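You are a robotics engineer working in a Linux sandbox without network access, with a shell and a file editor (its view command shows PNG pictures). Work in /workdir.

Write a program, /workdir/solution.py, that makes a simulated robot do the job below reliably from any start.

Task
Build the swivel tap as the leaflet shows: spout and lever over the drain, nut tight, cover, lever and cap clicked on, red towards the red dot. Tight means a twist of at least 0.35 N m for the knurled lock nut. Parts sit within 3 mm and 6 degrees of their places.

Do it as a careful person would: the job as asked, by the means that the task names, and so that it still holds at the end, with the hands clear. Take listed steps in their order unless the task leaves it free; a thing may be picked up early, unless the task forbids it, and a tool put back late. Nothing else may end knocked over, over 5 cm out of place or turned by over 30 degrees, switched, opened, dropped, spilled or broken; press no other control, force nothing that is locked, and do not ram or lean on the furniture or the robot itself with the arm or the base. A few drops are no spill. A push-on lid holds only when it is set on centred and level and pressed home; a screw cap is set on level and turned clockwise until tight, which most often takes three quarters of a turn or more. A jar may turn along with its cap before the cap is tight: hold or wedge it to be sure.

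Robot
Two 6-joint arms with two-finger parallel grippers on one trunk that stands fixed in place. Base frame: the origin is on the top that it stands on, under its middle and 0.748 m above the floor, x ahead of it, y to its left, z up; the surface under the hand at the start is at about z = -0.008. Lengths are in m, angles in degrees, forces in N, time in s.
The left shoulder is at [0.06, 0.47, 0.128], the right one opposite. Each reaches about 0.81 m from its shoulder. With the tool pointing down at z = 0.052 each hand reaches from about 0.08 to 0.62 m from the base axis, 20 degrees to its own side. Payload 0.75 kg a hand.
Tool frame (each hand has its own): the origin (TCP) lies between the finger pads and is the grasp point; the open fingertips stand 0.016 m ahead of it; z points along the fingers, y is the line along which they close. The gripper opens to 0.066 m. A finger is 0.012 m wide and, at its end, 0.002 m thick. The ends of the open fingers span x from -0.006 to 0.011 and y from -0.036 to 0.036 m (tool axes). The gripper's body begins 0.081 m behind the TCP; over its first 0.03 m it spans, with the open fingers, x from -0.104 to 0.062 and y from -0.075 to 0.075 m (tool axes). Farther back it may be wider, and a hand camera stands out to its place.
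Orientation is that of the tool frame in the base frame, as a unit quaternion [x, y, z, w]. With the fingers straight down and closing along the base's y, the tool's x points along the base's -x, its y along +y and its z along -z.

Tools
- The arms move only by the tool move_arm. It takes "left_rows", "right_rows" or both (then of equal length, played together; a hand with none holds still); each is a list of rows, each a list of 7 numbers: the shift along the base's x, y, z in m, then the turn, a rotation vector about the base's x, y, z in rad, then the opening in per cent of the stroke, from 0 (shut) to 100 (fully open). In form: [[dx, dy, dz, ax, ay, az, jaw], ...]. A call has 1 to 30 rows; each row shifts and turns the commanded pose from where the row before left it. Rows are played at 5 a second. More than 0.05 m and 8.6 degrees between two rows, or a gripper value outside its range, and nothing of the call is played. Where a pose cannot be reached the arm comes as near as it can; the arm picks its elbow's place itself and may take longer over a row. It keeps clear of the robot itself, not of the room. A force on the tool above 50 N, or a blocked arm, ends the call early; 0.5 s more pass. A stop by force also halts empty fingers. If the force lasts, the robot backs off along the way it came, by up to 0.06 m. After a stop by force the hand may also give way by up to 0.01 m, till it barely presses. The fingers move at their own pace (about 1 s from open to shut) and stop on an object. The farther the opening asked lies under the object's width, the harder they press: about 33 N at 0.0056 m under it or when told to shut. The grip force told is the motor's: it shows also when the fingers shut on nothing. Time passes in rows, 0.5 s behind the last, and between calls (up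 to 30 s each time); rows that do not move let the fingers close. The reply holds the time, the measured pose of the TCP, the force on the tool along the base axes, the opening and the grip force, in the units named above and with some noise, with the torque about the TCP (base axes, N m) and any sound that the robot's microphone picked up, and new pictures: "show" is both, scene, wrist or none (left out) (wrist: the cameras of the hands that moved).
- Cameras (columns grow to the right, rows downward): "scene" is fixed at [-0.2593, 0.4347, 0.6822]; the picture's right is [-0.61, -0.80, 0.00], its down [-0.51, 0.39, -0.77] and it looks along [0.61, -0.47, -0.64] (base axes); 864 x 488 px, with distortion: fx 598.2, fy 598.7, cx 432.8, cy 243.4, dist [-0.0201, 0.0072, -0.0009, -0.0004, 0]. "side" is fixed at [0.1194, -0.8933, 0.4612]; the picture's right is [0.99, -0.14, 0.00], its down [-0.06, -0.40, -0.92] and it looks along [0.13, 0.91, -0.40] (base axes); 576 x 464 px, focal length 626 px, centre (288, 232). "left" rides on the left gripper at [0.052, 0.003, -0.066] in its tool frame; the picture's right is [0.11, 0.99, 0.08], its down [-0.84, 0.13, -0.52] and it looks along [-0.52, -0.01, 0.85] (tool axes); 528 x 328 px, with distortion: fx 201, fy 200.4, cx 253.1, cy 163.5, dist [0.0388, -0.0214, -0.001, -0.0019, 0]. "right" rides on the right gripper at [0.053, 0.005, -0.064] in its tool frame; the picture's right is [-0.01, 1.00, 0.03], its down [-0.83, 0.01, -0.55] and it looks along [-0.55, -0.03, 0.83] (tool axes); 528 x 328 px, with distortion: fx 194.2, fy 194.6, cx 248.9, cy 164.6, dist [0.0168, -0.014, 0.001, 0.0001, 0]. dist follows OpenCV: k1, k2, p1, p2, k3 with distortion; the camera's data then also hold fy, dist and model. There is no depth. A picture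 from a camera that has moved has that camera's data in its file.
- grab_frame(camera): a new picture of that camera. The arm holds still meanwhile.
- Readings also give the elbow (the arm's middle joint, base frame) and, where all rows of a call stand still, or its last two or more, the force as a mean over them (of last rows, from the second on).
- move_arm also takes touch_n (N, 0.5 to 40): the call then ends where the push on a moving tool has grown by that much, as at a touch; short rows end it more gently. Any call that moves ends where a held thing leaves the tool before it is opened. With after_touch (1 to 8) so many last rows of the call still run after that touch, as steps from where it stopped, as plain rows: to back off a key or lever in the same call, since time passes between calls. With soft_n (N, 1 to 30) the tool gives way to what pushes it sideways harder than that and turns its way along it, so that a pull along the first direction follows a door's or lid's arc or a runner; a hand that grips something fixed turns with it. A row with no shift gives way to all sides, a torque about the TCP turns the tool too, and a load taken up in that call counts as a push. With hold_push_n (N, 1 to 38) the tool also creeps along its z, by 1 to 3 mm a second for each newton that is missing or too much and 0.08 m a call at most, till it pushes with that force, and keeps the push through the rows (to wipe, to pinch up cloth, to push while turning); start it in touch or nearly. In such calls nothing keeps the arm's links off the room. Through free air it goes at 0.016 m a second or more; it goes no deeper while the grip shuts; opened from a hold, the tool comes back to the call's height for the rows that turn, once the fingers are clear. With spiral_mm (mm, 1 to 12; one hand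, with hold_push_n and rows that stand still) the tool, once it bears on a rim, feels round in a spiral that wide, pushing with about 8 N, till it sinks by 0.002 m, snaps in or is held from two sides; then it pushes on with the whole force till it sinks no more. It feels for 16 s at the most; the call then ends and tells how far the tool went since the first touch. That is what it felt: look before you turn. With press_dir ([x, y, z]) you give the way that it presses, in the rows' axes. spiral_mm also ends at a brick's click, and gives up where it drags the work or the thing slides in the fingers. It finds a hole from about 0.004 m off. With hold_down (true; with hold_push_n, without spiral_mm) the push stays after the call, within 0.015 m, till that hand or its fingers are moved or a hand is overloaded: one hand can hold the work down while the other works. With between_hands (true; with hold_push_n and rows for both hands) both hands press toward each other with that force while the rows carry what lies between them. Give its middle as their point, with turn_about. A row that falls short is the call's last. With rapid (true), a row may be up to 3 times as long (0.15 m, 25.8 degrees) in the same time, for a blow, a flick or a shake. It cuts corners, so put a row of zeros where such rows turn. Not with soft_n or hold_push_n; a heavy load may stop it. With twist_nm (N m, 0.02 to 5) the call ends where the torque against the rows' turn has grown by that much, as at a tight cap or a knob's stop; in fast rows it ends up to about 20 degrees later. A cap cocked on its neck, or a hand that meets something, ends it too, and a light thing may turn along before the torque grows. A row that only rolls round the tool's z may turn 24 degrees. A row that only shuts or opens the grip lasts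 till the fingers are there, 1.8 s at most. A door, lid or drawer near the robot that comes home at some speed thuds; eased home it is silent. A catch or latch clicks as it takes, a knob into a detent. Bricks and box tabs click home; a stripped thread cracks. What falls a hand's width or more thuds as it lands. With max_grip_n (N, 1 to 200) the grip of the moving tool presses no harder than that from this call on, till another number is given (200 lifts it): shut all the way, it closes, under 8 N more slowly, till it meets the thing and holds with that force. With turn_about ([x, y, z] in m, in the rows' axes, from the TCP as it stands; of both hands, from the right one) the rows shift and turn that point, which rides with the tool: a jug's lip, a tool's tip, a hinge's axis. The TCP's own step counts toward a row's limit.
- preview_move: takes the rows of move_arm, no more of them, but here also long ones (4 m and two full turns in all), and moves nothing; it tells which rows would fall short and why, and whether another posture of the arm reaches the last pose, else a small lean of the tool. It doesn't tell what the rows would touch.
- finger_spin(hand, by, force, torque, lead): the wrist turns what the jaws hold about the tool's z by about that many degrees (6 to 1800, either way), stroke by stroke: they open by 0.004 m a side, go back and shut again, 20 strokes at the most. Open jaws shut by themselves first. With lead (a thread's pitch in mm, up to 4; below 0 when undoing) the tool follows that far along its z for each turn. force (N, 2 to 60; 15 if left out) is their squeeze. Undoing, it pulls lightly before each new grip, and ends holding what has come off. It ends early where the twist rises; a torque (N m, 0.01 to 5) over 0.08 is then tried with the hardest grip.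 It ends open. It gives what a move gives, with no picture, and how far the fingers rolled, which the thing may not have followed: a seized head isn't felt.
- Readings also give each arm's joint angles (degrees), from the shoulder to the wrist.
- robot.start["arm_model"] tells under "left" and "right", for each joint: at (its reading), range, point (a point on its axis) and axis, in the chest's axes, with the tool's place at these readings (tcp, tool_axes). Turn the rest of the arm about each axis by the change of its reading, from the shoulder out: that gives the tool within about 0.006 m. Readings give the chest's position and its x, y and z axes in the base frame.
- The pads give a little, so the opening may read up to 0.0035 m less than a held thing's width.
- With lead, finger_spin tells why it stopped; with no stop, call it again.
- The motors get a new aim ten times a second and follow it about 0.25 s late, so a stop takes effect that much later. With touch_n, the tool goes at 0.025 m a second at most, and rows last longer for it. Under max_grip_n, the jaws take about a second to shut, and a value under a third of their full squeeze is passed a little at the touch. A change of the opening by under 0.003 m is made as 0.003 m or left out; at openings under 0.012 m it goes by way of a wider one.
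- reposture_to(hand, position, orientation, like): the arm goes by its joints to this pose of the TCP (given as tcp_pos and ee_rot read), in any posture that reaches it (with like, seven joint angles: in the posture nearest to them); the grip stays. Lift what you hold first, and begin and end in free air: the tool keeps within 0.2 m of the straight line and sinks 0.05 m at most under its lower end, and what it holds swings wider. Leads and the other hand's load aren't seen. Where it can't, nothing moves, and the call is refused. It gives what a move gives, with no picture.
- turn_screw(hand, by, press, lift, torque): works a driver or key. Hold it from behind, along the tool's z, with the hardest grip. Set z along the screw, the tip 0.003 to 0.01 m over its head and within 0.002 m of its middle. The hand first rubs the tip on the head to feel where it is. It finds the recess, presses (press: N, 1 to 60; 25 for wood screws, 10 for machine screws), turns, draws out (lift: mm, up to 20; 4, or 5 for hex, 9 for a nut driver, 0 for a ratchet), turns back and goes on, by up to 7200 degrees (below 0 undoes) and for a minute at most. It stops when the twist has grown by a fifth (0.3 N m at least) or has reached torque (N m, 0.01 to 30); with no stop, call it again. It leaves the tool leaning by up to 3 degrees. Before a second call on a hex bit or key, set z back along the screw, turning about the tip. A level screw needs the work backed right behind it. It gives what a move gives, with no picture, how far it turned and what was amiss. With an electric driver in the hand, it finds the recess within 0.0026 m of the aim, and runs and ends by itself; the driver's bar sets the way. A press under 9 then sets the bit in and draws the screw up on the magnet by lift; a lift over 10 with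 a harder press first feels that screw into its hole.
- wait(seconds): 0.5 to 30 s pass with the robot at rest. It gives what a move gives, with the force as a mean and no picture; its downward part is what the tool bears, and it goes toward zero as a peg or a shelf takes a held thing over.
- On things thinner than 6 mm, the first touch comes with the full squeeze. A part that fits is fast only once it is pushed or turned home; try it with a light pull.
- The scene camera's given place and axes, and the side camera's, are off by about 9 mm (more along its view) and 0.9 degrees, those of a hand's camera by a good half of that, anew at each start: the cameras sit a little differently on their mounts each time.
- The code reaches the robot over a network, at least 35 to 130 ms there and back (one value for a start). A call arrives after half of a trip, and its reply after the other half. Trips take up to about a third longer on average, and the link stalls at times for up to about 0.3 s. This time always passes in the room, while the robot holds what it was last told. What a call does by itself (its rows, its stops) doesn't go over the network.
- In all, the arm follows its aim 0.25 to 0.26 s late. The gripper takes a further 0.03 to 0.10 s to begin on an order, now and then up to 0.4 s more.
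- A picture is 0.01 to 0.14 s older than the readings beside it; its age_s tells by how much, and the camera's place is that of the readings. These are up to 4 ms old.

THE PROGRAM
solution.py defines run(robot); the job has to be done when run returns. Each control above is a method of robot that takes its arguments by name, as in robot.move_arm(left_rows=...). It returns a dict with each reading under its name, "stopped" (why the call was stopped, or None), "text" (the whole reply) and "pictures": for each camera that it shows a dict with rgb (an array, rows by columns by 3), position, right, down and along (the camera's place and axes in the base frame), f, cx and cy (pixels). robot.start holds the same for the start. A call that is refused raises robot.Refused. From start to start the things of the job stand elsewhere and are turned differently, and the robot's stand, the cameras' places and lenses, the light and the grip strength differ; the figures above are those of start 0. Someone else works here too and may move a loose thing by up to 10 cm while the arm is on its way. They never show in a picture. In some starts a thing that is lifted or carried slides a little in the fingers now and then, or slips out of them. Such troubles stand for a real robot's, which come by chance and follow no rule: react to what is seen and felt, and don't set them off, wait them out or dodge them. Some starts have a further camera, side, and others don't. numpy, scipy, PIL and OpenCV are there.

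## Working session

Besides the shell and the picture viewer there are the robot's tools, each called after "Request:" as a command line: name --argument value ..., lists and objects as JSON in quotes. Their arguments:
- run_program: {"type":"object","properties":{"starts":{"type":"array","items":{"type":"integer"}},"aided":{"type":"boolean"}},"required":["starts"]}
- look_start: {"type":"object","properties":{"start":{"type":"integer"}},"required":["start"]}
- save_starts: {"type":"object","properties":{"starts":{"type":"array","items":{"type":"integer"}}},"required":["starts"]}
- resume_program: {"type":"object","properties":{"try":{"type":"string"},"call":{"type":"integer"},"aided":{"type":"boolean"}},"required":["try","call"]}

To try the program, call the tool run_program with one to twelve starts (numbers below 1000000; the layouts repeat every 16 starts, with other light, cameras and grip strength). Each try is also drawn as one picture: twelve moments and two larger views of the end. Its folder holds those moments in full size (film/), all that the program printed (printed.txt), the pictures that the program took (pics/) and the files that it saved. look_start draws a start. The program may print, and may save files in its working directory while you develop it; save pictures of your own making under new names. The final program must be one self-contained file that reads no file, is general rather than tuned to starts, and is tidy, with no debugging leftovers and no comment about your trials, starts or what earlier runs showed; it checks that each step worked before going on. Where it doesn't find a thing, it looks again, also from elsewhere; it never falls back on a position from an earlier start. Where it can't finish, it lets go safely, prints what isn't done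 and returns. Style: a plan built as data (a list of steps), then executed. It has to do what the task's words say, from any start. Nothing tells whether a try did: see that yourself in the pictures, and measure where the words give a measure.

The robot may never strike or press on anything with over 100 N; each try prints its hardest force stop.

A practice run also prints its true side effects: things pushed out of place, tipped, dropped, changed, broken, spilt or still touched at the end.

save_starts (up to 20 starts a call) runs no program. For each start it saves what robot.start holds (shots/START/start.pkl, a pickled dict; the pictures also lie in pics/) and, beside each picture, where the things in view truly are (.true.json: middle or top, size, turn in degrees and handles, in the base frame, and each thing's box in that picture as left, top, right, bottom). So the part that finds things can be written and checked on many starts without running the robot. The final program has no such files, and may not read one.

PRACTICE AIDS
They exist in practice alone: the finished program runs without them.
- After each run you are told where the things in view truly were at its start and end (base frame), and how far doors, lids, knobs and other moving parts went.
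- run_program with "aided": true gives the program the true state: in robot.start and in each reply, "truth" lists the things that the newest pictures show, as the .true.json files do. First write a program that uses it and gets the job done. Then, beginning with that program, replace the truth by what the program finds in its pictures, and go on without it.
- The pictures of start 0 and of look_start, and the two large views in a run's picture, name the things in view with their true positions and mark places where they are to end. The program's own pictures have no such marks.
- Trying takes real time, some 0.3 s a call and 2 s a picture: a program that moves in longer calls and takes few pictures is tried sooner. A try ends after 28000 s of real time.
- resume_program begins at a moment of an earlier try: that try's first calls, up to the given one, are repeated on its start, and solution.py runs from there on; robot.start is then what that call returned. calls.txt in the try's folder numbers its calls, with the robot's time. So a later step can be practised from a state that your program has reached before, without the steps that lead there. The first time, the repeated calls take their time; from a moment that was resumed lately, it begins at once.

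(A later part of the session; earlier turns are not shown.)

View /workdir/runs/065_start519/film.png

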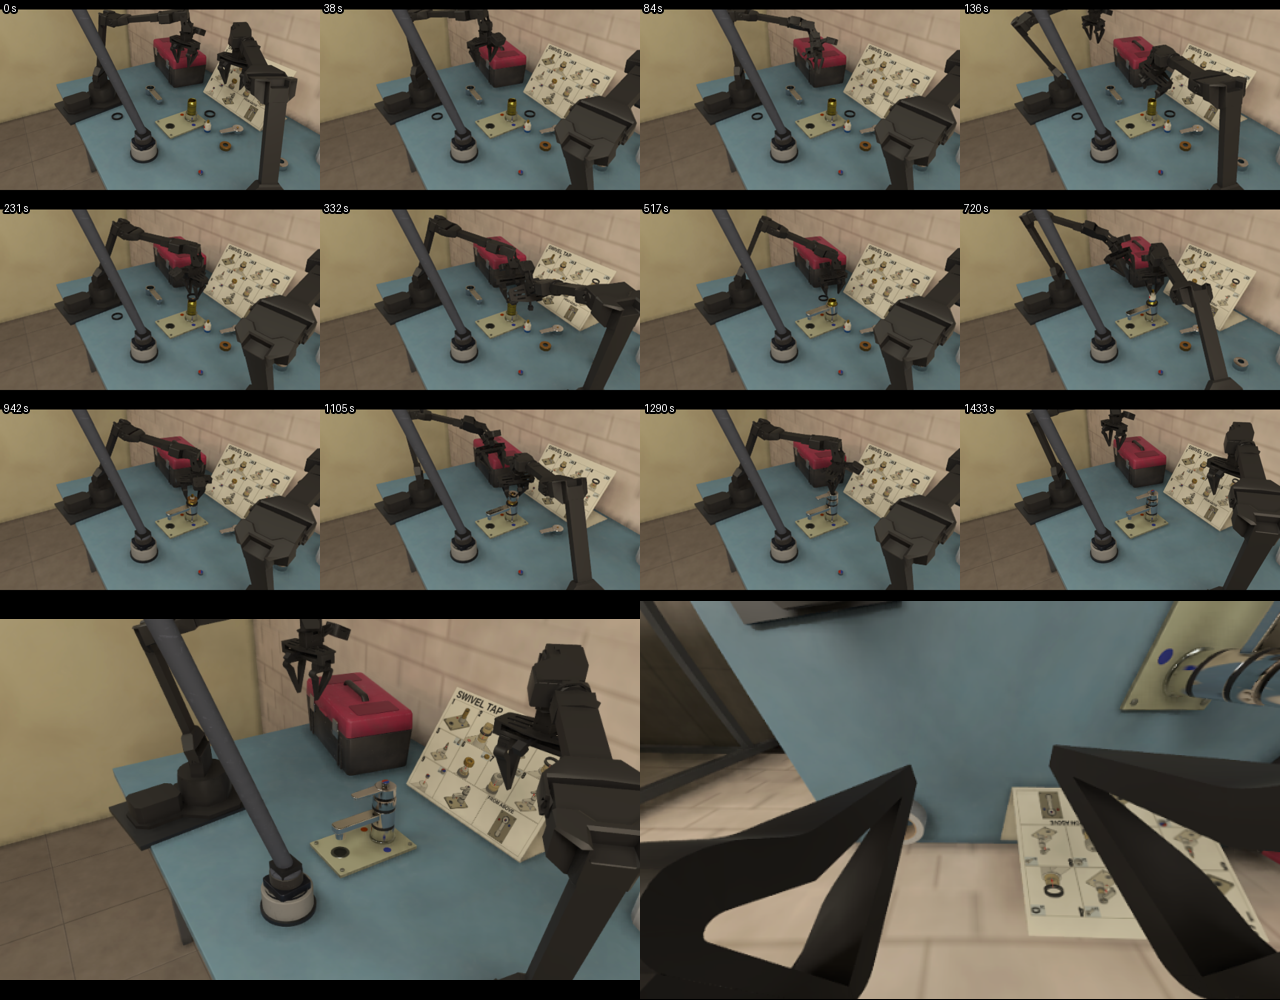

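View /workdir/runs/065_start522/film.png

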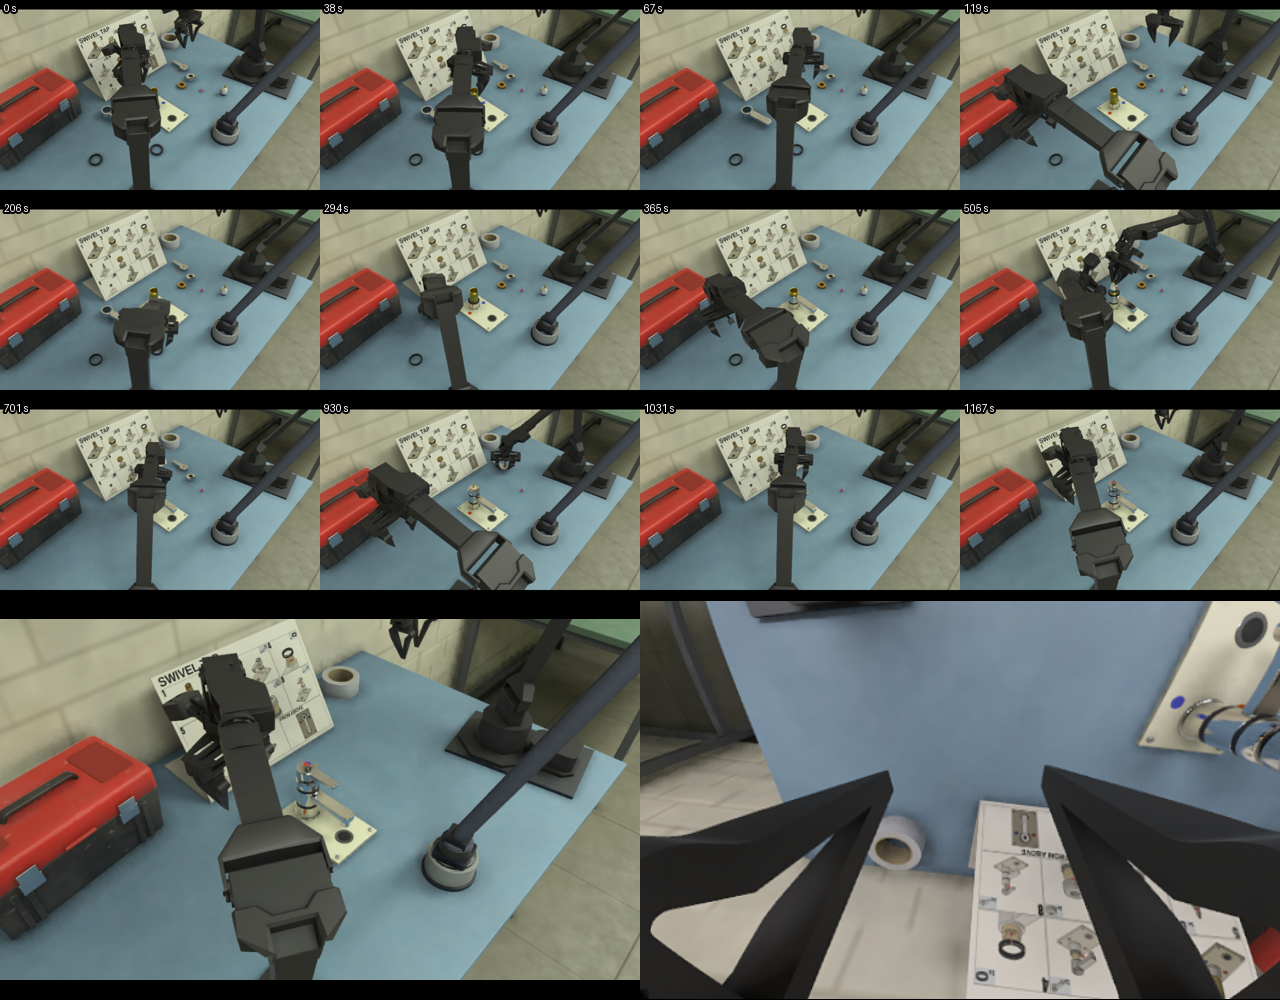

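```bash
cd /workdir && cat src/65_search.py src/78_spout.py src/90_plan.py
```

```text
# ---------------------------------------------------------------- parts gone astray

SEARCH_VIEWS = [(-100, 0, 0, 0.27), (0, 0, 0, 0.27), (100, 0, 0, 0.27)]
CLOSE_VIEWS = [(90, 0, -25), (30, 25, 0), (0, 0, 0), (-90, 0, 25)]
SECOND_SURVEY = [(0.36, 0.42, -45), (0.42, 0.20, -60), (0.34, 0.08, -130), (0.20, 0.05, -40),
                 (0.22, 0.33, -150)]
PERCHES = [(22, 0), (22, 8), (0, 13)]  # tilts, and distances from the axis of the tap
TUMBLED = spread(3, 6)  # the freedom of a fit to a part that may lie in any way


def around(place, reach):
    return place[:2] - reach, place[:2] + reach


def unexplained(cell, views):
    """The views pooled, with the edges of known things masked out."""
    for view, thing in itertools.product(views, cell.things):
        for pixel in view.outline(thing, cell.things_but(thing))[1]:
            cv2.circle(view.mask, np.round(pixel).astype(int).tolist(), 2, 0, -1)
    return Pool(views)


def sweeps(cell):
    """Views and their area: first of where a part was lost, then of the whole table."""
    if cell.lost_at is not None:
        place, cell.lost_at = cell.lost_at * [1, 1, 0], None
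        arm = cell.nearer_hand(place)
        cell.park(cell.other(arm))
        yield cell.look_at(arm, place, SEARCH_VIEWS), around(place, 0.22)
    for stations in (SURVEY, SECOND_SURVEY):
        views = []
        for arm in cell.arms:
            cell.park(cell.other(arm))
            views += cell.look_over(arm, stations)
        yield views, WHOLE_TABLE


def plausibility(cell, part):
    """Parts mostly land on their feet on the bare table, and never inside one another."""
    core = part.world(np.vstack([core[:, :3] for core, _ in CORES[part.shape]]))
    if any(other.distance(core).min() < 0 for other in cell.loose):
        return 0
    tilt = lean(part.pose)
    steady = 1 + 0.04 * (tilt < 15 * DEG) - 0.25 * np.sin(2 * tilt) ** 2
    if length((part.position - cell.plate.position)[:2]) < 20 * MM:
        inside = part.shape is CARTRIDGE and length(cell.plate.local(part.position)[:2]) < 4
        return 0.9 * steady ** 0.5 * (inside or cell.clearance(core) > -1.5 * MM)
    over_plate = cell.plate.distance(core * [1, 1, 0] + cell.plate.position * UP) < 3 * MM
    clutter = (over_plate | (cell.table.distance(core) < 10 * MM)).mean()
    clutter += (cell.table.distance(core) < 3 * MM).mean()
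    levels = [cell.level, cell.plate.position[2]][:1 + over_plate.any()]
    afloat = np.abs(part.skin()[:, 2].min() - levels).min()
    return steady * (1 - 0.3 * clutter) / (1 + (afloat / (20 * MM)) ** 2)


def perches(cell, part):
    """Ways in which the part may sit on the tap: straight, cocked or beside its middle."""
    top = cell.plate.local(UP * cell.top)[2]
    poses = [cell.on_axis(height) for height in np.arange(top + 2, 30, -6)]
    for yaw, (tilt, aside), depth in itertools.product(YAWS[::3], PERCHES, (2, 9)):
        way = about_z(yaw)
        cocked = frame(way[:, 0] * aside * MM, turn(way[:, 1] * tilt * DEG))
        poses.append(cell.on_axis(top - depth) @ cocked)
    return [part.at(pose) for pose in poses]


def sightings(cell, shape, views, area, seeds=()):
    """Fits of a part in any posture on the table, the plate or the tap, as (merit, part)."""
    if not views:
        return []
    pool, chart = unexplained(cell, views), Chart(*area, 2 * MM)
    part, levels = Thing(shape, frame(), cell.plate.unit), [cell.level, cell.plate.position[2]]
    points = chart.points(levels[1] + 4 * MM)
    allowed = (cell.table.distance(points) > -20 * MM) & (cell.clearance(points[..., None, :]) > 0)
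    seeds = [*seeds, *rough_poses(pool, part, chart, levels, allowed)]
    if length(chart.places - cell.plate.position[:2]).min() < 30 * MM:
        seeds += perches(cell, part)
    fits = [fit_fallen(pool, seed, TUMBLED, cell.things) for seed in seeds]
    for level in levels:
        _, seed = best_of(pool.candidates(shape, chart, level, part.unit, cell.things + cell.stand))
        fits += [fit_fallen(pool, seed, SLIDING, cell.things)] if seed else []
    return sorted(((merit * plausibility(cell, laid), laid) for merit, laid in fits),
                  key=lambda each: -each[0])


def settled(cell, part):
    """The part, upright and resting on the table or the plate if it is nearly so."""
    if lean(part.pose) * np.ptp(part.shape.skin()[:, 0]) < 7:
        part = part.at(frame(part.position, about_z(heading(part.pose))))
    for level in (cell.level, cell.plate.position[2]):
        if part.skin()[:, 2].min() < level + 5 * MM:
            return part.resting(level)
    return part


def locate(cell, shape):
    """A loose part of that shape. What has gone astray is sought nearby, then everywhere."""
    for part in cell.loose:
        if part.shape is shape:
            return part
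    tried, close_fits = [], []
    on_tap = Thing(shape, cell.plate.pose, cell.plate.unit).resting(cell.top - 10 * MM)
    for enough, (views, area) in zip((0.33, 0.3, 0.26), sweeps(cell)):
        guesses = [*sightings(cell, shape, views, area)[:8], (0.35, on_tap)]
        for merit, guess in sorted(guesses, key=lambda each: -each[0]):
            if merit < 0.22 or any(length(guess.middle - place) < 40 * MM for place in tried):
                continue
            tried.append(guess.middle)
            trace("guess", float(merit), guess.middle, float(lean(guess.pose) / DEG))
            arm, size = cell.nearer_arm(guess.middle), length(guess.skin() - guess.middle).max()
            cell.park(cell.other(arm))
            ways = [(*way, 0.15 + size / 2) for way in CLOSE_VIEWS]
            close = cell.look_at(arm, guess.middle, ways)
            trace("dump", cell, shape, "close", guess.middle, close)
            close_fits += sightings(cell, shape, close, around(guess.middle, 0.05 + size), [guess])
            merit, part = best_of(close_fits)
            trace("close", float(merit), part and part.position, part and float(lean(part.pose) / DEG), part and truth_of(part))
            if merit > 0.4:
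                break
        merit, part = best_of(close_fits)
        if merit > enough:
            cell.loose.insert(0, settled(cell, part))
            return cell.loose[0]
    raise Trouble(f"the {shape.name} is not to be seen on the table")


# ---------------------------------------------------------------- the swivelling spout

SPOUT_ARM = replace(SPOUT, edges=SPOUT.edges[2:])
WIDEST_SWING = 45 * DEG  # in one stroke


def sight_tap(cell, view):
    """Corrects where an arm is thought to be by where its camera sees the plate."""
    hands = [thing for arm in cell.arms if arm.load for thing in (arm.held, arm.fingers)]
    fit = fit_edges([view], cell.plate, spread(1.5, 0), WIDE[1:], cell.built + cell.loose + hands)
    trace("tap", view.arm.name, cell.plate, fit)
    if fit.share > 0.55 and fit.matched > 30:
        view.arm.shift = view.arm.shift + cell.plate.position - fit.thing.position
        view.arm.correct(view)
    return view


def sight_spout(cell, views):
    """Finds which way the spout on the tap points, as any touch may swing it."""
    if not (spout := cell.spout):
        return
    others = cell.things_but(spout)
    fits = [fit_edges(views, Thing(SPOUT_ARM, swung(spout.pose, angle * DEG), spout.unit),
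                      spread((0.3, 0.3, 1), (0, 0, 5)), WIDE, others) for angle in range(0, 360, 6)]
    best = max(fits, key=lambda fit: fit.matched - 0.35 * fit.shown + 3 * (fit is fits[0]))
    trace("swing", spout, best, float(cell.swing / DEG))
    if best.matched > 8:
        spout.pose = swung(spout.pose, heading(inverse(spout.pose) @ best.thing.pose))


def spout_hold(cell):
    """The arm and the hold that suit best to lead the spout toward the drain."""
    spout, choices = cell.spout, []
    angles = np.linspace(0, -np.clip(cell.swing, -WIDEST_SWING, WIDEST_SWING), 4)
    for arm, out, yaw, pitch in itertools.product(cell.arms, (34, 49, 64, 78), (0, np.pi), PITCHES):
        hold = frame(np.array([-out, 0, 5]) * spout.unit) @ hold_on(spout, yaw, pitch)
        tools = [swung(spout.pose, angle) @ hold for angle in angles]
        room = min(*map(arm.room, tools + [raised(tool, 35 * MM) for tool in tools]), 12 * DEG)
        roll = np.ptp([arm.joints_for(tool)[5] for tool in tools])
        points = np.vstack([to_world(tool, hand_skin(STROKE)) for tool in tools])
        if room > -3 * DEG and roll < np.pi and cell.clearance(points, [spout]) > 10 * MM:
            crowding = max(-cell.table.distance(points).min(), 0)
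            merit = room - 0.1 * abs(pitch) - 0.02 * DEG * abs(out - 64) - 2 * crowding
            choices.append((merit, arm, hold))
    if not choices:
        raise Trouble("no hand gets at the spout")
    return max(choices, key=lambda choice: choice[0])[1:]


def swing_spout(cell):
    """Looks whether the spout is over the drain, and leads it there between the fingers."""
    spout, aim = cell.spout, None
    for attempt in range(9):
        (arm, hold), expected = spout_hold(cell), cell.swing
        cell.park(cell.other(arm))
        cell.travel(arm, arm.within_reach(raised(spout.pose @ hold, 35 * MM)))
        sight_spout(cell, [sight_tap(cell, arm.look())])
        miss = cell.swing
        if abs(miss) < min(1.2 + 0.3 * attempt, 2.4) * DEG:
            return
        if abs(miss - expected) > 10 * DEG:
            continue
        lag = 0 if aim is None else np.clip(miss - aim, -3 * DEG, 3 * DEG)
        aim = miss - np.clip(miss, -WIDEST_SWING, WIDEST_SWING) - lag
        angles = np.linspace(aim - miss, 0, int(abs(aim - miss) / (4 * DEG)) + 1)[::-1]
        grips = [swung(spout.pose, angle) @ hold for angle in angles]
        arm.move(arm.within_reach(raised(grips[0], 25 * MM)))
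        arm.follow(arm.straight(arm.tool, grips[0], 8 * MM) + [*map(arm.joints_for, grips[1:])])
        arm.settle(grips[-1], spread((0.8, 0.8, 2), 1))
        arm.set_jaw(0)
        arm.set_jaw(STROKE)
        spout.pose = swung(spout.pose, aim - miss)
        arm.rise(35 * MM)
    raise Trouble("the spout does not stay over the drain")


# ---------------------------------------------------------------- the plan

LOWER_RING = Fitting(RING, seat=36, rim=102.5, radius=20)
SWIVEL = Fitting(SPOUT, seat=44, rim=102.5, radius=20)
UPPER_RING = Fitting(RING, seat=84, rim=102.5, radius=20)
VALVE = Fitting(CARTRIDGE, seat=74, rim=102.5, radius=-15, push=17)
LOCK = Fitting(NUT, seat=100.5, rim=119.6, radius=10.7, mouth=12.2, push=3)
DOME = Fitting(COVER, seat=92, rim=111.3, radius=23, snap=1.5)
HANDLE = Fitting(LEVER, seat=119.8, rim=134, radius=4.5, snap=1.2, tilt=0)
INDEX = Fitting(CAP, seat=143.2, rim=151, radius=4, snap=2.2, tilt=0, twist=0)

PLAN = [
    ("find the plate and the parts", Cell.survey),
    ("slide the first ring onto the body", put_on, LOWER_RING),
    ("slide the spout on, over the drain", put_on, SWIVEL),
    ("slide the second ring on", put_on, UPPER_RING),
    ("set the cartridge in, its lug in the notch", put_on, VALVE),
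    ("set the lock nut on its thread", put_on, LOCK),
    ("tighten the lock nut", tighten, LOCK),
    ("swing the spout over the drain", swing_spout),
    ("set the cover on", put_on, DOME),
    ("click the cover home", click_home, DOME),
    ("set the lever on, over the drain", put_on, HANDLE),
    ("click the lever home", click_home, HANDLE),
    ("set the cap on, red towards the red dot", put_on, INDEX),
    ("click the cap home", click_home, INDEX),
    ("see that the spout is still over the drain", swing_spout),
    ("take the hands clear", Cell.clear),
]
ATTEMPTS = 6


def set_aside(cell, arm):
    """Stands the held part on a bare place of the table, where it is to be looked at afresh."""
    part, choices = arm.held, []
    stance = least_tilt(part, PINCHES[part.shape][0], inverse(arm.load.pose))
    for spot, yaw in itertools.product(cell.table.spots[::7], YAWS[::2]):
        goal = frame(spot, about_z(yaw)) @ stance
        tool = goal @ inverse(arm.load.pose)
        if min(arm.room(tool), arm.room(raised(tool, 50 * MM))) > 8 * DEG:
            points = to_world(tool, arm.skin())
            room = min(cell.clearance(points), cell.table.distance(points).min() + 30 * MM, 50 * MM)
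            away = length(gap(arm.tool, tool) * [1, 1, 0, 0, 0, 0.02])
            choices.append((8 * room - away, goal))
    if not choices:
        raise Trouble(f"there is no place to set the {part.shape.name} down")
    lower(cell, arm, max(choices, key=lambda choice: choice[0])[1])
    cell.lost_at = let_go(arm, 50 * MM).middle


def recover(cell):
    """Empties the hands and lifts them clear."""
    for arm in cell.arms:
        arm.mishaps.append(arm.tool)
        with suppress(Trouble):
            arm.ease()
            cell.back_away(arm)
            if arm.load and arm.width > 5 * MM:
                cell.park(cell.other(arm))
                set_aside(cell, arm)
        if arm.load:
            cell.lost_at, arm.load = arm.held.position, None
        with suppress(Trouble):
            arm.set_jaw(STROKE)
            arm.rise(max(0.19 - arm.tool[2, 3], 0))


def carry_out(cell, name, step, *arguments):
    """Tries one step of the plan until it has worked. Tells whether it has."""
    for _ in range(ATTEMPTS):
        try:
            step(cell, *arguments)
            print(f"Done: {name}.")
            return True
        except Trouble as trouble:
            print(f"Trouble with the step '{name}': {trouble}.")
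            recover(cell)
    return False


def run(robot):
    cell = Cell(robot)
    for index, step in enumerate(PLAN):
        if not carry_out(cell, *step):
            with suppress(Trouble):
                cell.clear()
            print("Not done:", "; ".join(name for name, *_ in PLAN[index:-1]))
            return
```

```bash
cd /workdir && cat src/80_handling.py src/75_picking.py
```

```text
# ---------------------------------------------------------------- fitting parts to the tap

HOVER = 12 * MM
PUSH_LIMIT = 37.0
# how much of the tilt is used, and how far outward and sideways of the axis the part is aimed
APPROACHES = [(1, 0, 0), (0, 0, 0), (1, 0, 1), (1, 0, -1), (0, 1, 0), (0, -1, 0)]


@dataclass
class Fitting:
    """Where a part goes, in nominal millimetres over the plate.

    Its mouth, that far over its underside, has to pass a rim of that radius, which is negative
    where the part goes inside it. With push newtons on it, it is home, unless it has to snap
    over the last millimetres. It may be tilted and twisted that far to get it on.
    """
    shape: Shape
    seat: float
    rim: float
    radius: float
    mouth: float = 0.0
    push: float = 5.0
    snap: float = 0.0
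    tilt: float = 8 * DEG
    twist: float = 13 * DEG

    @property
    def travel(self):
        """The way from the rim down to the seat."""
        return self.rim - self.mouth - self.seat


def watch_from_aside(cell, arm, target):
    """Brings the idle hand's camera to where it sees the work of arm from the side."""
    watcher, busy, posts = cell.other(arm), to_world(arm.tool, arm.skin()), []
    for swing, outward, distance in itertools.product(
            range(-40, 41, 20), (48, 38, 28), (0.18, 0.21, 0.25, 0.30)):
        facing = watcher.bearing(target) @ about_z(swing * DEG)
        axes = facing @ about_y(-outward * DEG) @ DOWN
        eye = target - facing @ about_y(25 * DEG)[:, 0] * distance
        goal = frame(eye - axes @ watcher.mount[:3, 3], axes)
        points = to_world(goal, watcher.skin())
        if (watcher.room(goal) > 0 and cell.clearance(points) > 30 * MM
                and cell.table.distance(points).min() > 0
                and length(points[:, None] - busy).min() > 45 * MM):
            behind_finger = (facing[:, 0] @ arm.tool[:3, 1]) ** 4
            cost = distance + 0.05 * behind_finger + abs(swing) * 3e-4 - outward * 1e-4
            posts.append((cost, goal))
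    trace("posts", len(posts), min([p[0] for p in posts], default=0))
    if posts:
        cell.travel(watcher, min(posts, key=lambda post: post[0])[1])


def inspect(cell, arm):
    check_load(cell, arm, *(sight_tap(cell, each.look()) for each in (arm, cell.other(arm))))


def thread_on(arm, fitting, seat, approach):
    """Puts the held part over its rim: low edge first, drawn against the wall, then levelled.

    Tells whether it has begun to go on.
    """
    unit, radius = arm.load.unit, abs(fitting.radius) * arm.load.unit
    mouth = arm.load.pose @ frame(UP * fitting.mouth * unit)
    outward, sideways, _ = arm.bearing(seat[:3, 3]).T
    rim = (seat[:3, 3] + UP * (fitting.rim - fitting.seat) * unit
           + (approach[1] * outward + approach[2] * sideways) * MM)
    tilt = fitting.tilt * approach[0]
    dip = radius * tilt
    toward_wall = outward * np.sign(fitting.radius * tilt)
    drawing = toward_wall * (3.5 if fitting.radius > 0 else 1.5)

    def pose(tilted, away, height):
        place = rim - away * toward_wall * min(2.5 * MM, 0.25 * radius) + UP * height
        return frame(place, turn(-sideways * tilt * tilted) @ seat[:3, :3])

    start, shares = pose(1, 1, dip + 2.5 * MM), np.linspace(0, 1, 8)[1:]
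    arm.move(start @ inverse(mouth), 5 * MM)
    arm.settle(start, spread((*[0.4 + 35 * radius] * 2, 1.5), 1), mouth)
    trace("over", gap(frame(rim, seat[:3, :3]), arm.tool @ mouth), arm)
    arm.guide([between(start, pose(1, 1, -1 * MM), share) for share in shares], mouth, -0.5 * UP)
    trace("touch", gap(frame(rim, seat[:3, :3]), arm.tool @ mouth), arm)
    arm.guide([pose(1, 1 - 1.5 * share, -1.5 * MM) for share in shares], mouth,
              np.outer(shares, drawing) - UP)
    trace("slid", gap(frame(rim, seat[:3, :3]), arm.tool @ mouth), arm)
    arm.guide([pose(1 - share, -0.5, -1.5 * MM - dip * share) for share in shares], mouth,
              drawing - 2 * UP)
    trace("level", gap(frame(rim, seat[:3, :3]), arm.tool @ mouth), arm)
    arm.guide([pose(0, 0, -1.5 * MM - dip - 2 * MM * share) for share in shares[::2]], mouth,
              -2 * UP)
    trace("in", gap(frame(rim, seat[:3, :3]), arm.tool @ mouth), arm)
    miss = (arm.tool @ mouth)[:3, 3] - rim
    return miss[2] < (-0.5 if length(miss[:2]) < 1.3 * MM else -2.2) * MM


def work_down(arm, fitting, seat):
    """Leads the held part down its guide, wiggling and pushing harder where it catches."""
    def height():
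        return gap(seat, arm.held.pose)[2] - fitting.snap * MM

    push, stalls, trim = 1.5, 0, np.zeros(3)
    for _ in range(45):
        before, axis = height(), frame(trim) @ seat
        near = before < 2 * MM
        aim = max(before - 5 * MM, min(before, 0) - 1 * MM)
        if stalls and not near or stalls == 1 and fitting.shape is not RING:
            swings = np.sin(np.arange(1, 17) * np.pi / 4)[:, None] * min(1 + 0.3 * push, 4)
            ways = [about_z(stalls + row // 8 * np.pi / 2)[0] for row in range(16)]
            widest = 0 if near and fitting.snap else min(3 * DEG * stalls, fitting.twist)
            twists = widest * np.sin(np.arange(1, 17) * np.pi / 8)
            poses = [swung(raised(axis, before - (1 + row / 8) * MM), twist)
                     for row, twist in enumerate(twists)]
            arm.guide(poses, arm.load.pose, swings * ways - push * UP)
        else:
            arm.guide([raised(axis, level) for level in np.linspace(before, aim, 4)[1:]],
                      arm.load.pose, -push * UP)
        trace("down", float(push), stalls, gap(seat, arm.held.pose), arm, trim.round(4))
        stray = gap(seat, arm.held.pose)[:3] * [1, 1, 0]
        trim = (0.9 * trim - 0.7 * (stray - stray.clip(-MM, MM))).clip(-6 * MM, 6 * MM)
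        stalls = stalls + 1 if before - height() < 1.2 * MM else 0
        limit = max(fitting.push, 12) if height() > 3 * MM else (
            PUSH_LIMIT if fitting.snap else fitting.push)
        on_rim = gap(seat, arm.held.pose)[2] > (fitting.travel - 2) * arm.load.unit
        if (arm.snapped or height() < -4 * MM or on_rim and stalls > 3
                or push >= limit and stalls > (0 if near else 7)):
            break
        push = np.clip(push + (3 if stalls else 0.5 * (height() - aim) / MM), 1, limit)
    arm.guide([arm.held.pose] * 4, arm.load.pose, np.outer(np.linspace(push, 2, 5)[1:], -UP))


def draw_off(arm, seat, height):
    """Pulls the held part back up its guide to that height over the seat."""
    for pull in range(0, 29, 4):
        now = gap(seat, arm.held.pose)[2]
        if now > height - 2 * MM:
            arm.lead = arm.lead.clip(-FRICTION, FRICTION)
            return
        levels = np.linspace(now, height, int((height - now) / (4 * MM)) + 4)[1:]
        arm.guide([raised(seat, level) for level in levels], arm.load.pose, pull * UP)
    raise Trouble(f"the {arm.load.shape.name} is stuck short of its seat")


def fetch(cell, shape, seat):
    """Picks the part up in a hold that suits its seat, setting it down on the way if need be."""
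    for toll in RELAY_COST * np.arange(1, 7):
        part = locate(cell, shape)
        if not part.upright:
            stand_up(cell, part)
            continue
        leg, direct = next_leg(cell, part, seat, cell.top + HOVER - seat[2, 3], toll)
        trace("==", part, leg.arm.name, leg.cost, direct, float(np.arcsin(leg.hold[2, 0]) / DEG))
        pick(cell, part, leg)
        check_load(cell, leg.arm, leg.arm.look())
        if direct:
            return leg.arm, leg.goal
        put_down(cell, leg.arm, leg.goal)
    raise Trouble(f"the {shape.name} does not come to lie well for the tap")


def sight_seat(cell, arm, part):
    """The fit of a part on the tap to what both hands' cameras see."""
    views = [sight_tap(cell, each.look()) for each in cell.arms]
    sight_spout(cell, views)
    others = [arm.fingers, *cell.things_but(part)]
    fit = fit_edges(views, part, spread((1, 1, 3), (0, 0, 5 * part.shape.keyed)), WIDE, others)
    trace("SEAT", part, fit)
    return fit


def lead_home(cell, arm, fitting, seat):
    """Brings the held part from over the tap down to its seat, in as many ways as it takes."""
    for approach in APPROACHES:
        inspect(cell, arm)
        if arm.load.local(PAD)[2] > 0.7 * fitting.shape.height:
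            raise Trouble(f"the {fitting.shape.name} has slid to the very tips of the fingers")
        entered = thread_on(arm, fitting, seat, approach)
        for _ in range(2 if entered else 0):
            with suppress(Blocked):
                work_down(arm, fitting, seat)
            if arm.snapped:
                return
            inspect(cell, arm)
            *aside, rest = gap(seat, arm.held.pose)[:3] / arm.load.unit
            trace("home?", gap(seat, arm.held.pose), arm.snapped)
            beside = length(aside) > abs(fitting.radius)
            if rest < 2.2 + fitting.snap and not beside:
                return
            if rest > fitting.travel - 2 or beside:
                break
        draw_off(arm, seat, (fitting.travel + 8) * cell.plate.unit)
    raise Trouble(f"the {fitting.shape.name} does not go onto its seat")


def put_on(cell, fitting):
    """Fetches a part, brings it to its seat, lets go and looks whether it has stayed there."""
    seat = cell.on_axis(fitting.seat)
    if fitting.shape is CAP and cell.red_side < 0:
        seat = swung(seat, np.pi)
    if abs(cell.swing) > 12 * DEG:
        swing_spout(cell)
    arm, seat = fetch(cell, fitting.shape, seat)
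    hover = raised(seat, cell.top + HOVER - seat[2, 3])
    cell.travel(arm, arm.within_reach(hover @ inverse(arm.load.pose)))
    watch_from_aside(cell, arm, cell.on_axis(fitting.rim)[:3, 3])
    arm.snapped = cell.other(arm).snapped = False
    lead_home(cell, arm, fitting, seat)
    part = arm.held.at(seat)
    cell.built.append(part)
    let_go(arm, cell.top + HOVER - to_world(arm.tool, PAD)[2])
    if sight_seat(cell, arm, part).share < 0.3 and not arm.snapped:
        cell.built.remove(part)
        cell.lost_at = part.position
        raise Trouble(f"the {part.shape.name} has not stayed on its seat")


# ---------------------------------------------------------------- picking and placing

WIDE = (8, 6, 4, 2.5, 1.5)
STANDING = spread((3, 3, 1), (0.05, 0.05, 4))  # the freedom of a fit to an upright part
HELD = spread((0.8, 0.5, 2), 0.1)  # the freedom of a part that sits firm between the fingers
SLIPPED = spread((4, 0.5, 4), (0.2, 8, 0.2))


def along_sight(view, part, rise):
    """The part's pose, moved along the line of sight until it is higher by rise."""
    sight = part.world(UP * 0.8 * part.shape.height) - view.eye
    return frame(sight * rise / sight[2]) @ part.pose


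def measure(cell, view, part):
    """Refines where a resting part is. Upright, its height is known better than it is seen."""
    others = cell.things_but(part)
    freedom = STANDING if part.upright else spread((3, 3, 1), (0.5, 0.5, 3))
    fit = fit_edges([view], part, freedom, WIDE, others, frame(part.position))
    if part.shape is CAP and part.upright:
        fit = fit_edges([view], turned_to_red(view, fit.thing), freedom, WIDE[2:], others)
    if part.shape is CARTRIDGE and part.upright:
        fit = best_fit(fit_edges([view], way, freedom, WIDE[2:], others)
                       for way in lug_turns(view, fit.thing))
    trace("measure", part, fit)
    if fit.share < (0.37 if part.upright else 0.3):
        cell.mislay(part)
        raise Trouble(f"the {part.shape.name} is not where it was seen")
    twist = length(gap(part.pose, fit.thing.pose)[3:])
    part.pose = along_sight(view, fit.thing, (part.middle - fit.thing.middle)[2])
    if twist > 35 * DEG:
        raise Trouble(f"the {part.shape.name} is not turned as it seemed")


def by_colour(view, cap, way, play):
    """The cap, moved that way until its red and blue top is where the view shows it.

    It stays where the view shows no such top, or shows it within play.
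    """
    disc = cap.world(np.vstack([arc(radius, 8.7, pitch=2)[:, :3] for radius in (2, 4.5, 7)]))
    shifts = np.arange(-64, 65) * 0.25 * MM
    tint = purple(view, disc + np.outer(shifts, way / length(way))[:, None])
    peaks = 24 + np.flatnonzero(tint[24:-24] > np.maximum(tint[:-48], tint[48:]) + 0.018)
    shift = shifts[peaks[tint[peaks].argmax()]] if len(peaks) else 0
    trace("colour", float(shift / MM), len(peaks))
    return cap.at(frame(way / length(way) * shift * (abs(shift) > play)) @ cap.pose)


def check_load(cell, arm, own_view, *side_views):
    """Refines how the held part sits, allowing for a slip where the pictures call for one."""
    if arm.width < 0.6 * arm.load.shape.grip.width * arm.load.unit:
        raise Trouble(f"the {arm.load.shape.name} is not between the fingers")
    held, others, swell = arm.held, [*cell.things, arm.fingers], arm.load.shape.swell
    pivot = arm.tool @ frame(PAD * [1, 1, 0.8])
    views = [own_view, *side_views]
    if held.shape is CAP:
        views, held = [own_view], by_colour(own_view, held, own_view.pose[:3, 1], 3.2 * MM)

    def fitted(pose, freedom):
        thing = fit_edges(views, held.at(pose), freedom, WIDE, others, pivot, swell).thing
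        twist = 5 * held.shape.keyed
        if held.shape is CAP:
            thing, twist = turned_to_red(own_view, thing), 0
        return fit_edges(views, thing, spread(0.3, (0, 0, twist)), WIDE[2:], others, swell=swell)

    fit = fitted(held.pose, HELD)
    own = fit_edges([own_view], held, HELD, WIDE, others, pivot, swell)
    trace("  own", held, own)
    if own.share < 0.6 or fit.share < 0.45:
        slips = [pivot @ frame((0, 0, slide), about_y(swing * DEG)) @ inverse(pivot) @ held.pose
                 for slide in (0, 5 * MM) for swing in (0, -10, 10, -22, 22)]
        slipped = best_fit(fitted(pose, SLIPPED) for pose in slips)
        trace("  firm", held, fit)
        fit = slipped if slipped.share > fit.share + 0.12 else fit
    trace("load", held, fit, arm)
    if fit.share < 0.35:
        raise Trouble(f"the {arm.load.shape.name} does not sit well between the fingers")
    if held.shape is CAP and side_views:
        fit.thing = by_colour(*side_views, fit.thing, fit.thing.middle - own_view.eye, 0.9 * MM)
    arm.load.pose = inverse(arm.tool) @ fit.thing.pose


def feel_table(arm, expected):
    """Lowers the fingertips lightly onto the table. Gives how far over that pose they stop."""
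    for _ in range(6):
        before = gap(expected, arm.tool)[2]
        arm.guide([raised(expected, before - depth * MM) for depth in (1, 2, 2.5)], frame(), -UP)
        trace("feel", gap(expected, arm.tool), arm)
        if before - gap(expected, arm.tool)[2] < 0.7 * MM:
            break
    return (to_world(arm.tool, PAD) - to_world(expected, PAD))[2]


def pick(cell, part, leg):
    arm = leg.arm
    top = part.skin()[:, 2].max()
    above = top - to_world(part.pose @ leg.hold, PAD)[2] + 6 * MM
    cell.park(cell.other(arm))
    cell.travel(arm, raised(part.pose @ leg.hold, above + 24 * MM))
    measure(cell, arm.look(), part)
    arm.jaw = 100 * opening_for(leg.width) / STROKE
    arm.move(raised(part.pose @ leg.hold, above))
    measure(cell, view := arm.look(), part)
    goal, tips = part.pose @ leg.hold, part.shape.grip.tips * part.unit
    arm.settle(raised(goal, above), spread((1.5, 1.5, 3), 1.5))
    arm.move(raised(goal, 1.5 * MM), 6 * MM)
    if part.upright and part.position[2] + tips < cell.level + 9 * MM:
        rise = feel_table(arm, raised(goal, -tips))
        trace("felt", part, float(rise / MM))
        if rise < 5.5 * MM:
            part.pose = along_sight(view, part, rise)
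            goal = part.pose @ leg.hold
            arm.move(raised(goal, 1.5 * MM))
    arm.settle(goal, spread((1, 1, 0.7), 1))
    if gap(goal, arm.tool)[2] > 4.5 * MM:
        raise Trouble(f"the fingers do not get down beside the {part.shape.name}")
    arm.set_jaw(0)
    trace("closed", gap(goal, arm.tool), arm)
    arm.load = part.at(inverse(arm.tool) @ part.pose)
    arm.load.pose[1, 3] += to_local(leg.hold, [0, 0, 0])[1] - arm.load.position[1]
    cell.loose.remove(part)
    arm.rise(25 * MM)
    if arm.width < 0.6 * leg.width:
        raise Trouble(f"the fingers have missed the {part.shape.name}")


def let_go(arm, rise):
    """Opens the fingers and draws them up. Gives the part as it was left."""
    part, arm.load = arm.held, None
    arm.set_jaw(opening_for(arm.width))
    arm.rise(rise)
    arm.jaw = 100.0
    return part


def lower(cell, arm, goal):
    """Carries the held part to that pose on the table, give or take a turn about its axis."""
    cell.travel(arm, raised(goal, 25 * MM) @ inverse(arm.load.pose))
    before = arm.load.pose
    with suppress(Trouble):
        check_load(cell, arm, arm.look())
    goal = swung(goal, heading(inverse(before) @ arm.load.pose))
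    arm.move(raised(goal, 5 * MM) @ inverse(arm.load.pose), 6 * MM)
    if arm.force[2] < 10:
        arm.guide([raised(goal, height * MM) for height in (3, 1, 0, -1)], arm.load.pose, -UP)
    arm.ease()
    return goal


def put_down(cell, arm, goal):
    goal = lower(cell, arm, goal)
    cell.loose.insert(0, let_go(arm, 50 * MM).at(goal))
```

```bash
cd /workdir && cat src/60_cell.py src/70_grasps.py
```

```text
# ---------------------------------------------------------------- the work place

DOWN = np.diag([-1.0, 1.0, -1.0])
SURVEY = [(0.30, 0.45, -90), (0.38, 0.30, 0), (0.26, 0.30, 0), (0.16, 0.30, -90),
          (0.13, 0.20, 0), (0.24, 0.18, -90)]  # x, y and heading of the left hand
PLATE_VIEWS = [(0, 40, 0, 0.40), (0, 20, 25, 0.31), (-70, 20, 0, 0.28), (-140, 25, 0, 0.28),
               (0, 10, 0, 0.27), (140, 25, 0, 0.28), (70, 20, 0, 0.28), (0, 20, -25, 0.31)]
WHOLE_TABLE = (-0.08, -0.62), (0.64, 0.62)


def hand_axes(arm, place, roll, outward=0.0, sideways=0.0):
    """Fingers down over place, rolled and leaning with respect to the line from the shoulder."""
    return arm.bearing(place) @ turn([sideways, -outward, 0]) @ about_z(roll) @ DOWN


def viewpoint(arm, target, axes, distance):
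    """The tool pose with these axes whose camera sees target past the fingertips."""
    sight = np.array([-0.2, 0.0, 0.98]) * distance
    return frame(target - axes @ (arm.mount[:3, 3] + sight), axes)


class Cell:
    """The arms and what is known of the things around them."""

    def __init__(self, robot):
        self.robot = robot
        self.arms = [Arm(robot, "left"), Arm(robot, "right")]
        self.stand = [Thing(POLE, frame(), MM)]
        self.stand += [Thing(ARM_FOOT, frame(arm.shoulder * [1, 1, 0]), MM) for arm in self.arms]
        self.plate = self.table = self.lost_at = None
        self.red_side = 1
        self.loose, self.built = [], []

    @property
    def things(self):
        return [self.plate, *self.built, *self.loose]

    def things_but(self, part):
        return [thing for thing in self.things if thing is not part]

    @property
    def level(self):
        """The height of the table top."""
        return self.plate.position[2] - PLATE_THICKNESS * self.plate.unit

    def mislay(self, part):
        """Forgets a loose part, so that it is looked for afresh."""
        self.loose.remove(part)
        self.lost_at = part.position

    def clearance(self, points, but=()):
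        """For each set of points, the gap to the nearest known thing."""
        gaps = [thing.distance(points) for thing in self.things + self.stand if thing not in but]
        return np.min(gaps, 0).min(-1)

    def is_free(self, points):
        return not self.table or (self.clearance(points) > 20 * MM and np.maximum(
            self.table.distance(points), points[:, 2] - 0.22).min() > 0)

    def lack_of_room(self, arm, path):
        """By how much the hand comes too near to things along these joint values."""
        skin = arm.skin()
        points = np.array([to_world(arm.tool_at(joints), skin) for joints in path])
        gaps = np.minimum(self.clearance(points), points[..., 2].min(1) - self.table.level)
        over = np.maximum(self.table.distance(points), points[..., 2] - 0.22).min(1)
        return max(min(22 * MM, 0.8 * gaps[0], 0.8 * gaps[-1]) - gaps.min(), 8 * MM - gaps.min(),
                   min(0, over[0], over[-1]) - 15 * MM - over.min())

    def travel(self, arm, goal):
        """Takes the hand to goal: up as far as needed, across and down.

        Where the direct way is barred, the arm swings round before or after it stretches.
        """
        if not self.table:
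            return arm.follow(arm.sweep(arm.joints, arm.joints_for(goal), 30 * MM))
        start, best = arm.tool, None
        for route, height in itertools.product(range(3), np.arange(0.09, 0.33, 0.035)):
            ends = [arm.within_reach(raised(pose, max(height - pose[2, 3], 0)))
                    for pose in (start, goal)]
            if best and min(map(arm.room, ends)) < -3 * DEG:
                continue
            first, last = map(arm.joints_for, ends)
            corner = [[], [np.r_[last[0], first[1:]]], [np.r_[first[0], last[1:]]]][route]
            stops = [first, *corner, last]
            path = sum((arm.sweep(a, b, 30 * MM) for a, b in zip(stops, stops[1:])), [])
            lack = self.lack_of_room(arm, [first, *path])
            if not best or lack < best[0] - 3 * MM * bool(route):
                best = lack, ends, path
            if best[0] <= 0:
                break
        _, ends, path = best
        arm.follow(arm.straight(start, ends[0], 20 * MM) + path
                   + arm.straight(ends[1], goal, 20 * MM))

    def back_away(self, arm):
        """Lifts a hand that is too near the robot itself the way that gives it the most room."""
        def room(tool):
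            return min(thing.distance(to_world(tool, arm.skin())).min() for thing in self.stand)

        if room(arm.tool) < 10 * MM:
            ways = lattice((-30, 0, 30), (-30, 0, 30), [30]) * MM
            goals = [frame(way) @ arm.tool for way in ways]
            arm.move(max(goals, key=lambda goal: room(goal) + min(arm.room(goal), 0)))

    def park(self, arm):
        goal = frame((0.27, np.sign(arm.shoulder[1]) * 0.46, 0.28), DOWN)
        if length(gap(arm.tool, goal)[:3]) > 30 * MM:
            self.travel(arm, goal)

    def clear(self):
        """Takes both hands well away from the tap."""
        for arm in self.arms:
            self.travel(arm, frame((0.28, np.sign(arm.shoulder[1]) * 0.29, 0.29), DOWN))

    def other(self, arm):
        return self.arms[arm is self.arms[0]]

    def nearer_arm(self, place):
        return min(self.arms, key=lambda arm: length(arm.shoulder - place))

    def nearer_hand(self, place):
        return min(self.arms, key=lambda arm: length((arm.tool[:3, 3] - place)[:2]))

    def on_axis(self, height):
        """The pose on the tap's axis that many nominal millimetres over the plate."""
        return raised(self.plate.pose, height * self.plate.unit)

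    @property
    def top(self):
        """The height of the tap as built so far."""
        return max(thing.world(UP * thing.shape.height)[2] for thing in [self.plate, *self.built])

    @property
    def spout(self):
        return next((thing for thing in self.built if thing.shape is SPOUT), None)

    @property
    def swing(self):
        """The angle by which the spout on the tap points past the drain."""
        return heading(inverse(self.plate.pose) @ self.spout.pose) if self.spout else 0

    @property
    def snapped(self):
        return any(arm.snapped for arm in self.arms)

    def fixed_views(self):
        names = [name for name in ("scene", "side") if name in self.robot.start["pictures"]]
        return [View(self.robot.grab_frame(camera=name)["pictures"][name]) for name in names]

    def look_over(self, arm, stations):
        """Views of an arm's own half of the table."""
        side, views = np.sign(arm.shoulder[1]), []
        for x, y, yaw in stations:
            self.travel(arm, frame((x, side * y, 0.26), about_z(side * yaw * DEG) @ DOWN))
            views.append(arm.look())
        return views

    def look_at(self, arm, place, angles):
        """Views of one place from several sides."""
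        views = []
        for roll, outward, sideways, distance in angles:
            for farther, more in itertools.product((0, 0.04, 0.08), range(0, 40, 5)):
                axes = hand_axes(arm, place, roll * DEG, (outward + more) * DEG, sideways * DEG)
                goal = viewpoint(arm, place, axes, distance + farther)
                goal[2, 3] = max(goal[2, 3], 0.1 if self.table else 0.19)
                if arm.room(goal) > 3 * DEG and self.is_free(to_world(goal, arm.skin())):
                    self.travel(arm, goal)
                    views.append(arm.look())
                    break
        return views

    def survey(self):
        """Finds the plate, calibrates the arms on it and finds the parts."""
        for arm in self.arms:
            self.park(arm)
        fixed, views = self.fixed_views(), []
        calibration = Calibration(self.arms)
        for arm in self.arms:
            own = self.look_over(arm, SURVEY)
            calibration.add_fingers(arm, own)
            for view in own:
                arm.correct(view)
            plates = (found[0].thing for found in map(find_plate, fixed + own) if found)
            calibration.plate = calibration.plate or next(plates, None)
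            if not calibration.plate:
                raise Trouble("the plate with the tap's body is not in view")
            middle = calibration.plate.world([-50, 0, 0]) * [1, 1, 0]
            views += own + self.look_at(arm, middle, PLATE_VIEWS)
            self.park(arm)
        sides = []
        for view in views:
            if found := find_plate(view):
                calibration.add_plate(view, found[0])
                sides.append(found[1])
        calibration.solve()
        self.plate, self.red_side = calibration.plate, np.sign(sum(sides))
        for view in views:
            view.arm.correct(view)
        self.take_stock(views, WHOLE_TABLE)
        self.table = Table(views, self.level, self.things)

    def take_stock(self, views, area):
        """Adds those parts of the kit that are missing and show in the views."""
        pool, chart = Pool(views), Chart(*area, 2 * MM)
        for least, shape in itertools.product((0.35, 0.25), KIT):
            if [thing.shape for thing in self.things].count(shape) < KIT.count(shape):
                found = pool.candidates(shape, chart, self.level, self.plate.unit,
                                        self.things + self.stand)
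                merit, part = best_of(found)
                trace("stock", shape.name, float(merit), part and truth_of(part))
                if merit > least:
                    self.loose.append(part)


# ---------------------------------------------------------------- choosing grasps

YAWS = np.arange(24) * 15 * DEG
PITCHES = np.arange(-4, 5) * 10 * DEG
PAD = np.array([3.0, 0.0, 16.0]) * MM  # the middle of the fingertips in the tool frame
RELAY_COST = 6.0
UNGRIPPED = {SPOUT: Tube(31, 0, 40), LEVER: LEVER.solids[-1]}  # what the open fingers keep off


def hold_on(part, yaw, pitch):
    """The tool's pose in the frame of a part that it holds."""
    axes = about_z(yaw) @ about_y(pitch) @ DOWN
    tips = np.array([-part.shape.grip.out, 0, part.shape.grip.tips]) * part.unit
    return frame(tips + UP * 5 * MM * abs(np.sin(pitch)) - axes @ PAD, axes)


def opening_for(width):
    return min(width + 16 * MM, STROKE)


def grasp_costs(cell, arm, part, lift, but=()):
    """For each yaw and pitch, how ill it suits to hold part where it is and lift higher."""
    tools = [part.pose @ hold_on(part, *grasp) for grasp in itertools.product(YAWS, PITCHES)]
    rooms = np.array([min(arm.room(tool), arm.room(raised(tool, lift))) for tool in tools])
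    costs = np.full(len(tools), np.inf)
    aslant = np.repeat(np.abs(np.sin(YAWS)) > 0.1, len(PITCHES)) & (part.shape.grip.out > 0)
    within = np.flatnonzero((rooms > 2 * DEG) & ~aslant)
    if len(within):
        skin = hand_skin(opening_for(part.shape.grip.width * part.unit))
        points = np.array([to_world(tools[index], skin) for index in within])
        gaps = np.minimum(cell.clearance(points, but), cell.clearance(points + UP * lift, but))
        gaps = np.minimum(gaps, points[:, skin[:, 2] < -0.05, 2].min(1) - cell.table.level)
        if part.shape in UNGRIPPED:
            own = UNGRIPPED[part.shape].distance(part.local(points))
            gaps = np.minimum(gaps, own.min(1) * part.unit)
        crowding = (20 * MM - cell.table.distance(points).min(1)).clip(0) / (15 * MM)
        costs[within] = np.where(gaps > 1 * MM, (8 * MM / gaps.clip(MM)) ** 2, np.inf) + crowding
        costs[within] += 6 * DEG / rooms[within]
    for mishap, index in itertools.product(arm.mishaps, within):
        costs[index] += 5 * np.exp(-length(gap(mishap, tools[index]) / spread(70, 40)) ** 2)
    return costs.reshape(len(YAWS), -1) + (PITCHES / np.where(PITCHES > 0, 13 * DEG, 18 * DEG)) ** 2


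def stretch_costs(arm, part):
    """For each yaw and pitch, how unsteady the stretched arm is for the cartridge's close fit."""
    elbows = np.array([[arm.joints_for(part.pose @ hold_on(part, yaw, pitch))[2]
                        for pitch in PITCHES] for yaw in YAWS])
    return (part.shape is CARTRIDGE) * ((57 * DEG - elbows).clip(0) / (6 * DEG)) ** 2


@dataclass
class Leg:
    """One carry by one arm: the hold and its width at the pick, and the part's pose at the end."""
    cost: float
    arm: Arm
    hold: np.ndarray
    width: float
    goal: np.ndarray


def best_leg(arm, part, goal, picking, placing):
    """The cheapest grasp by both tables. A round part may arrive turned in any way."""
    total = picking + (placing if part.shape.keyed else placing.min(0))
    row, column = np.unravel_index(total.argmin(), total.shape)
    if not part.shape.keyed:
        goal = swung(goal, YAWS[placing[:, column].argmin()] - YAWS[row])
    hold = hold_on(part, YAWS[row], PITCHES[column])
    return Leg(total[row, column], arm, hold, part.shape.grip.width * part.unit, goal)


def bare_spots(cell, part, anchors):
    """A few roomy places on the table that are near all the anchors."""
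    spots = cell.table.spots
    gaps = np.minimum(cell.clearance(spots[:, None] + UP * 5 * MM, [part]), 0.09)
    merit = 2 * gaps - np.max([length(spots - anchor) for anchor in anchors], 0)
    merit[gaps < 45 * MM] = -np.inf
    for _ in range(6):
        if np.isfinite(merit.max()):
            spot = spots[merit.argmax()]
            merit[length(spots - spot) < 45 * MM] = -np.inf
            yield spot


def next_leg(cell, part, seat, lift, toll):
    """The carry to the seat, or else to a place on the table from which the seat is reached.

    Setting the part down on the way costs that toll. Gives the leg and whether it ends at the seat.
    """
    rise = part.shape.height * part.unit + 25 * MM
    picking = {arm: grasp_costs(cell, arm, part, rise, [part]) for arm in cell.arms}
    placing = {arm: grasp_costs(cell, arm, part.at(seat), lift, [part, *cell.built[-1:]])
               + stretch_costs(arm, part.at(seat)) for arm in cell.arms}
    direct = min((best_leg(arm, part, seat, picking[arm], placing[arm]) for arm in cell.arms),
                 key=lambda leg: leg.cost)
    best, least = direct, direct.cost
    floor = sum(min(costs.min() for costs in end.values()) for end in (picking, placing))
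    spots = bare_spots(cell, part, [arm.shoulder for arm in cell.arms])
    for spot, yaw in itertools.product(spots, YAWS[::2] if part.shape.keyed else [0]):
        moved = part.at(frame(spot, about_z(yaw)))
        room = min(cell.clearance(moved.skin(), [part]), cell.table.distance(moved.skin()).min())
        if room < 15 * MM or least < floor + toll + 1:
            continue
        there = {arm: grasp_costs(cell, arm, moved, rise, [part]) for arm in cell.arms}
        onward = min(best_leg(arm, part, seat, there[arm], placing[arm]).cost for arm in cell.arms)
        for arm in cell.arms:
            leg = best_leg(arm, part, moved.pose, picking[arm], there[arm])
            if leg.cost + onward + toll < least:
                best, least = leg, leg.cost + onward + toll
    if not np.isfinite(least):
        cell.mislay(part)
        raise Trouble(f"no arm can bring the {part.shape.name} from where it lies")
    return best, best is direct
```

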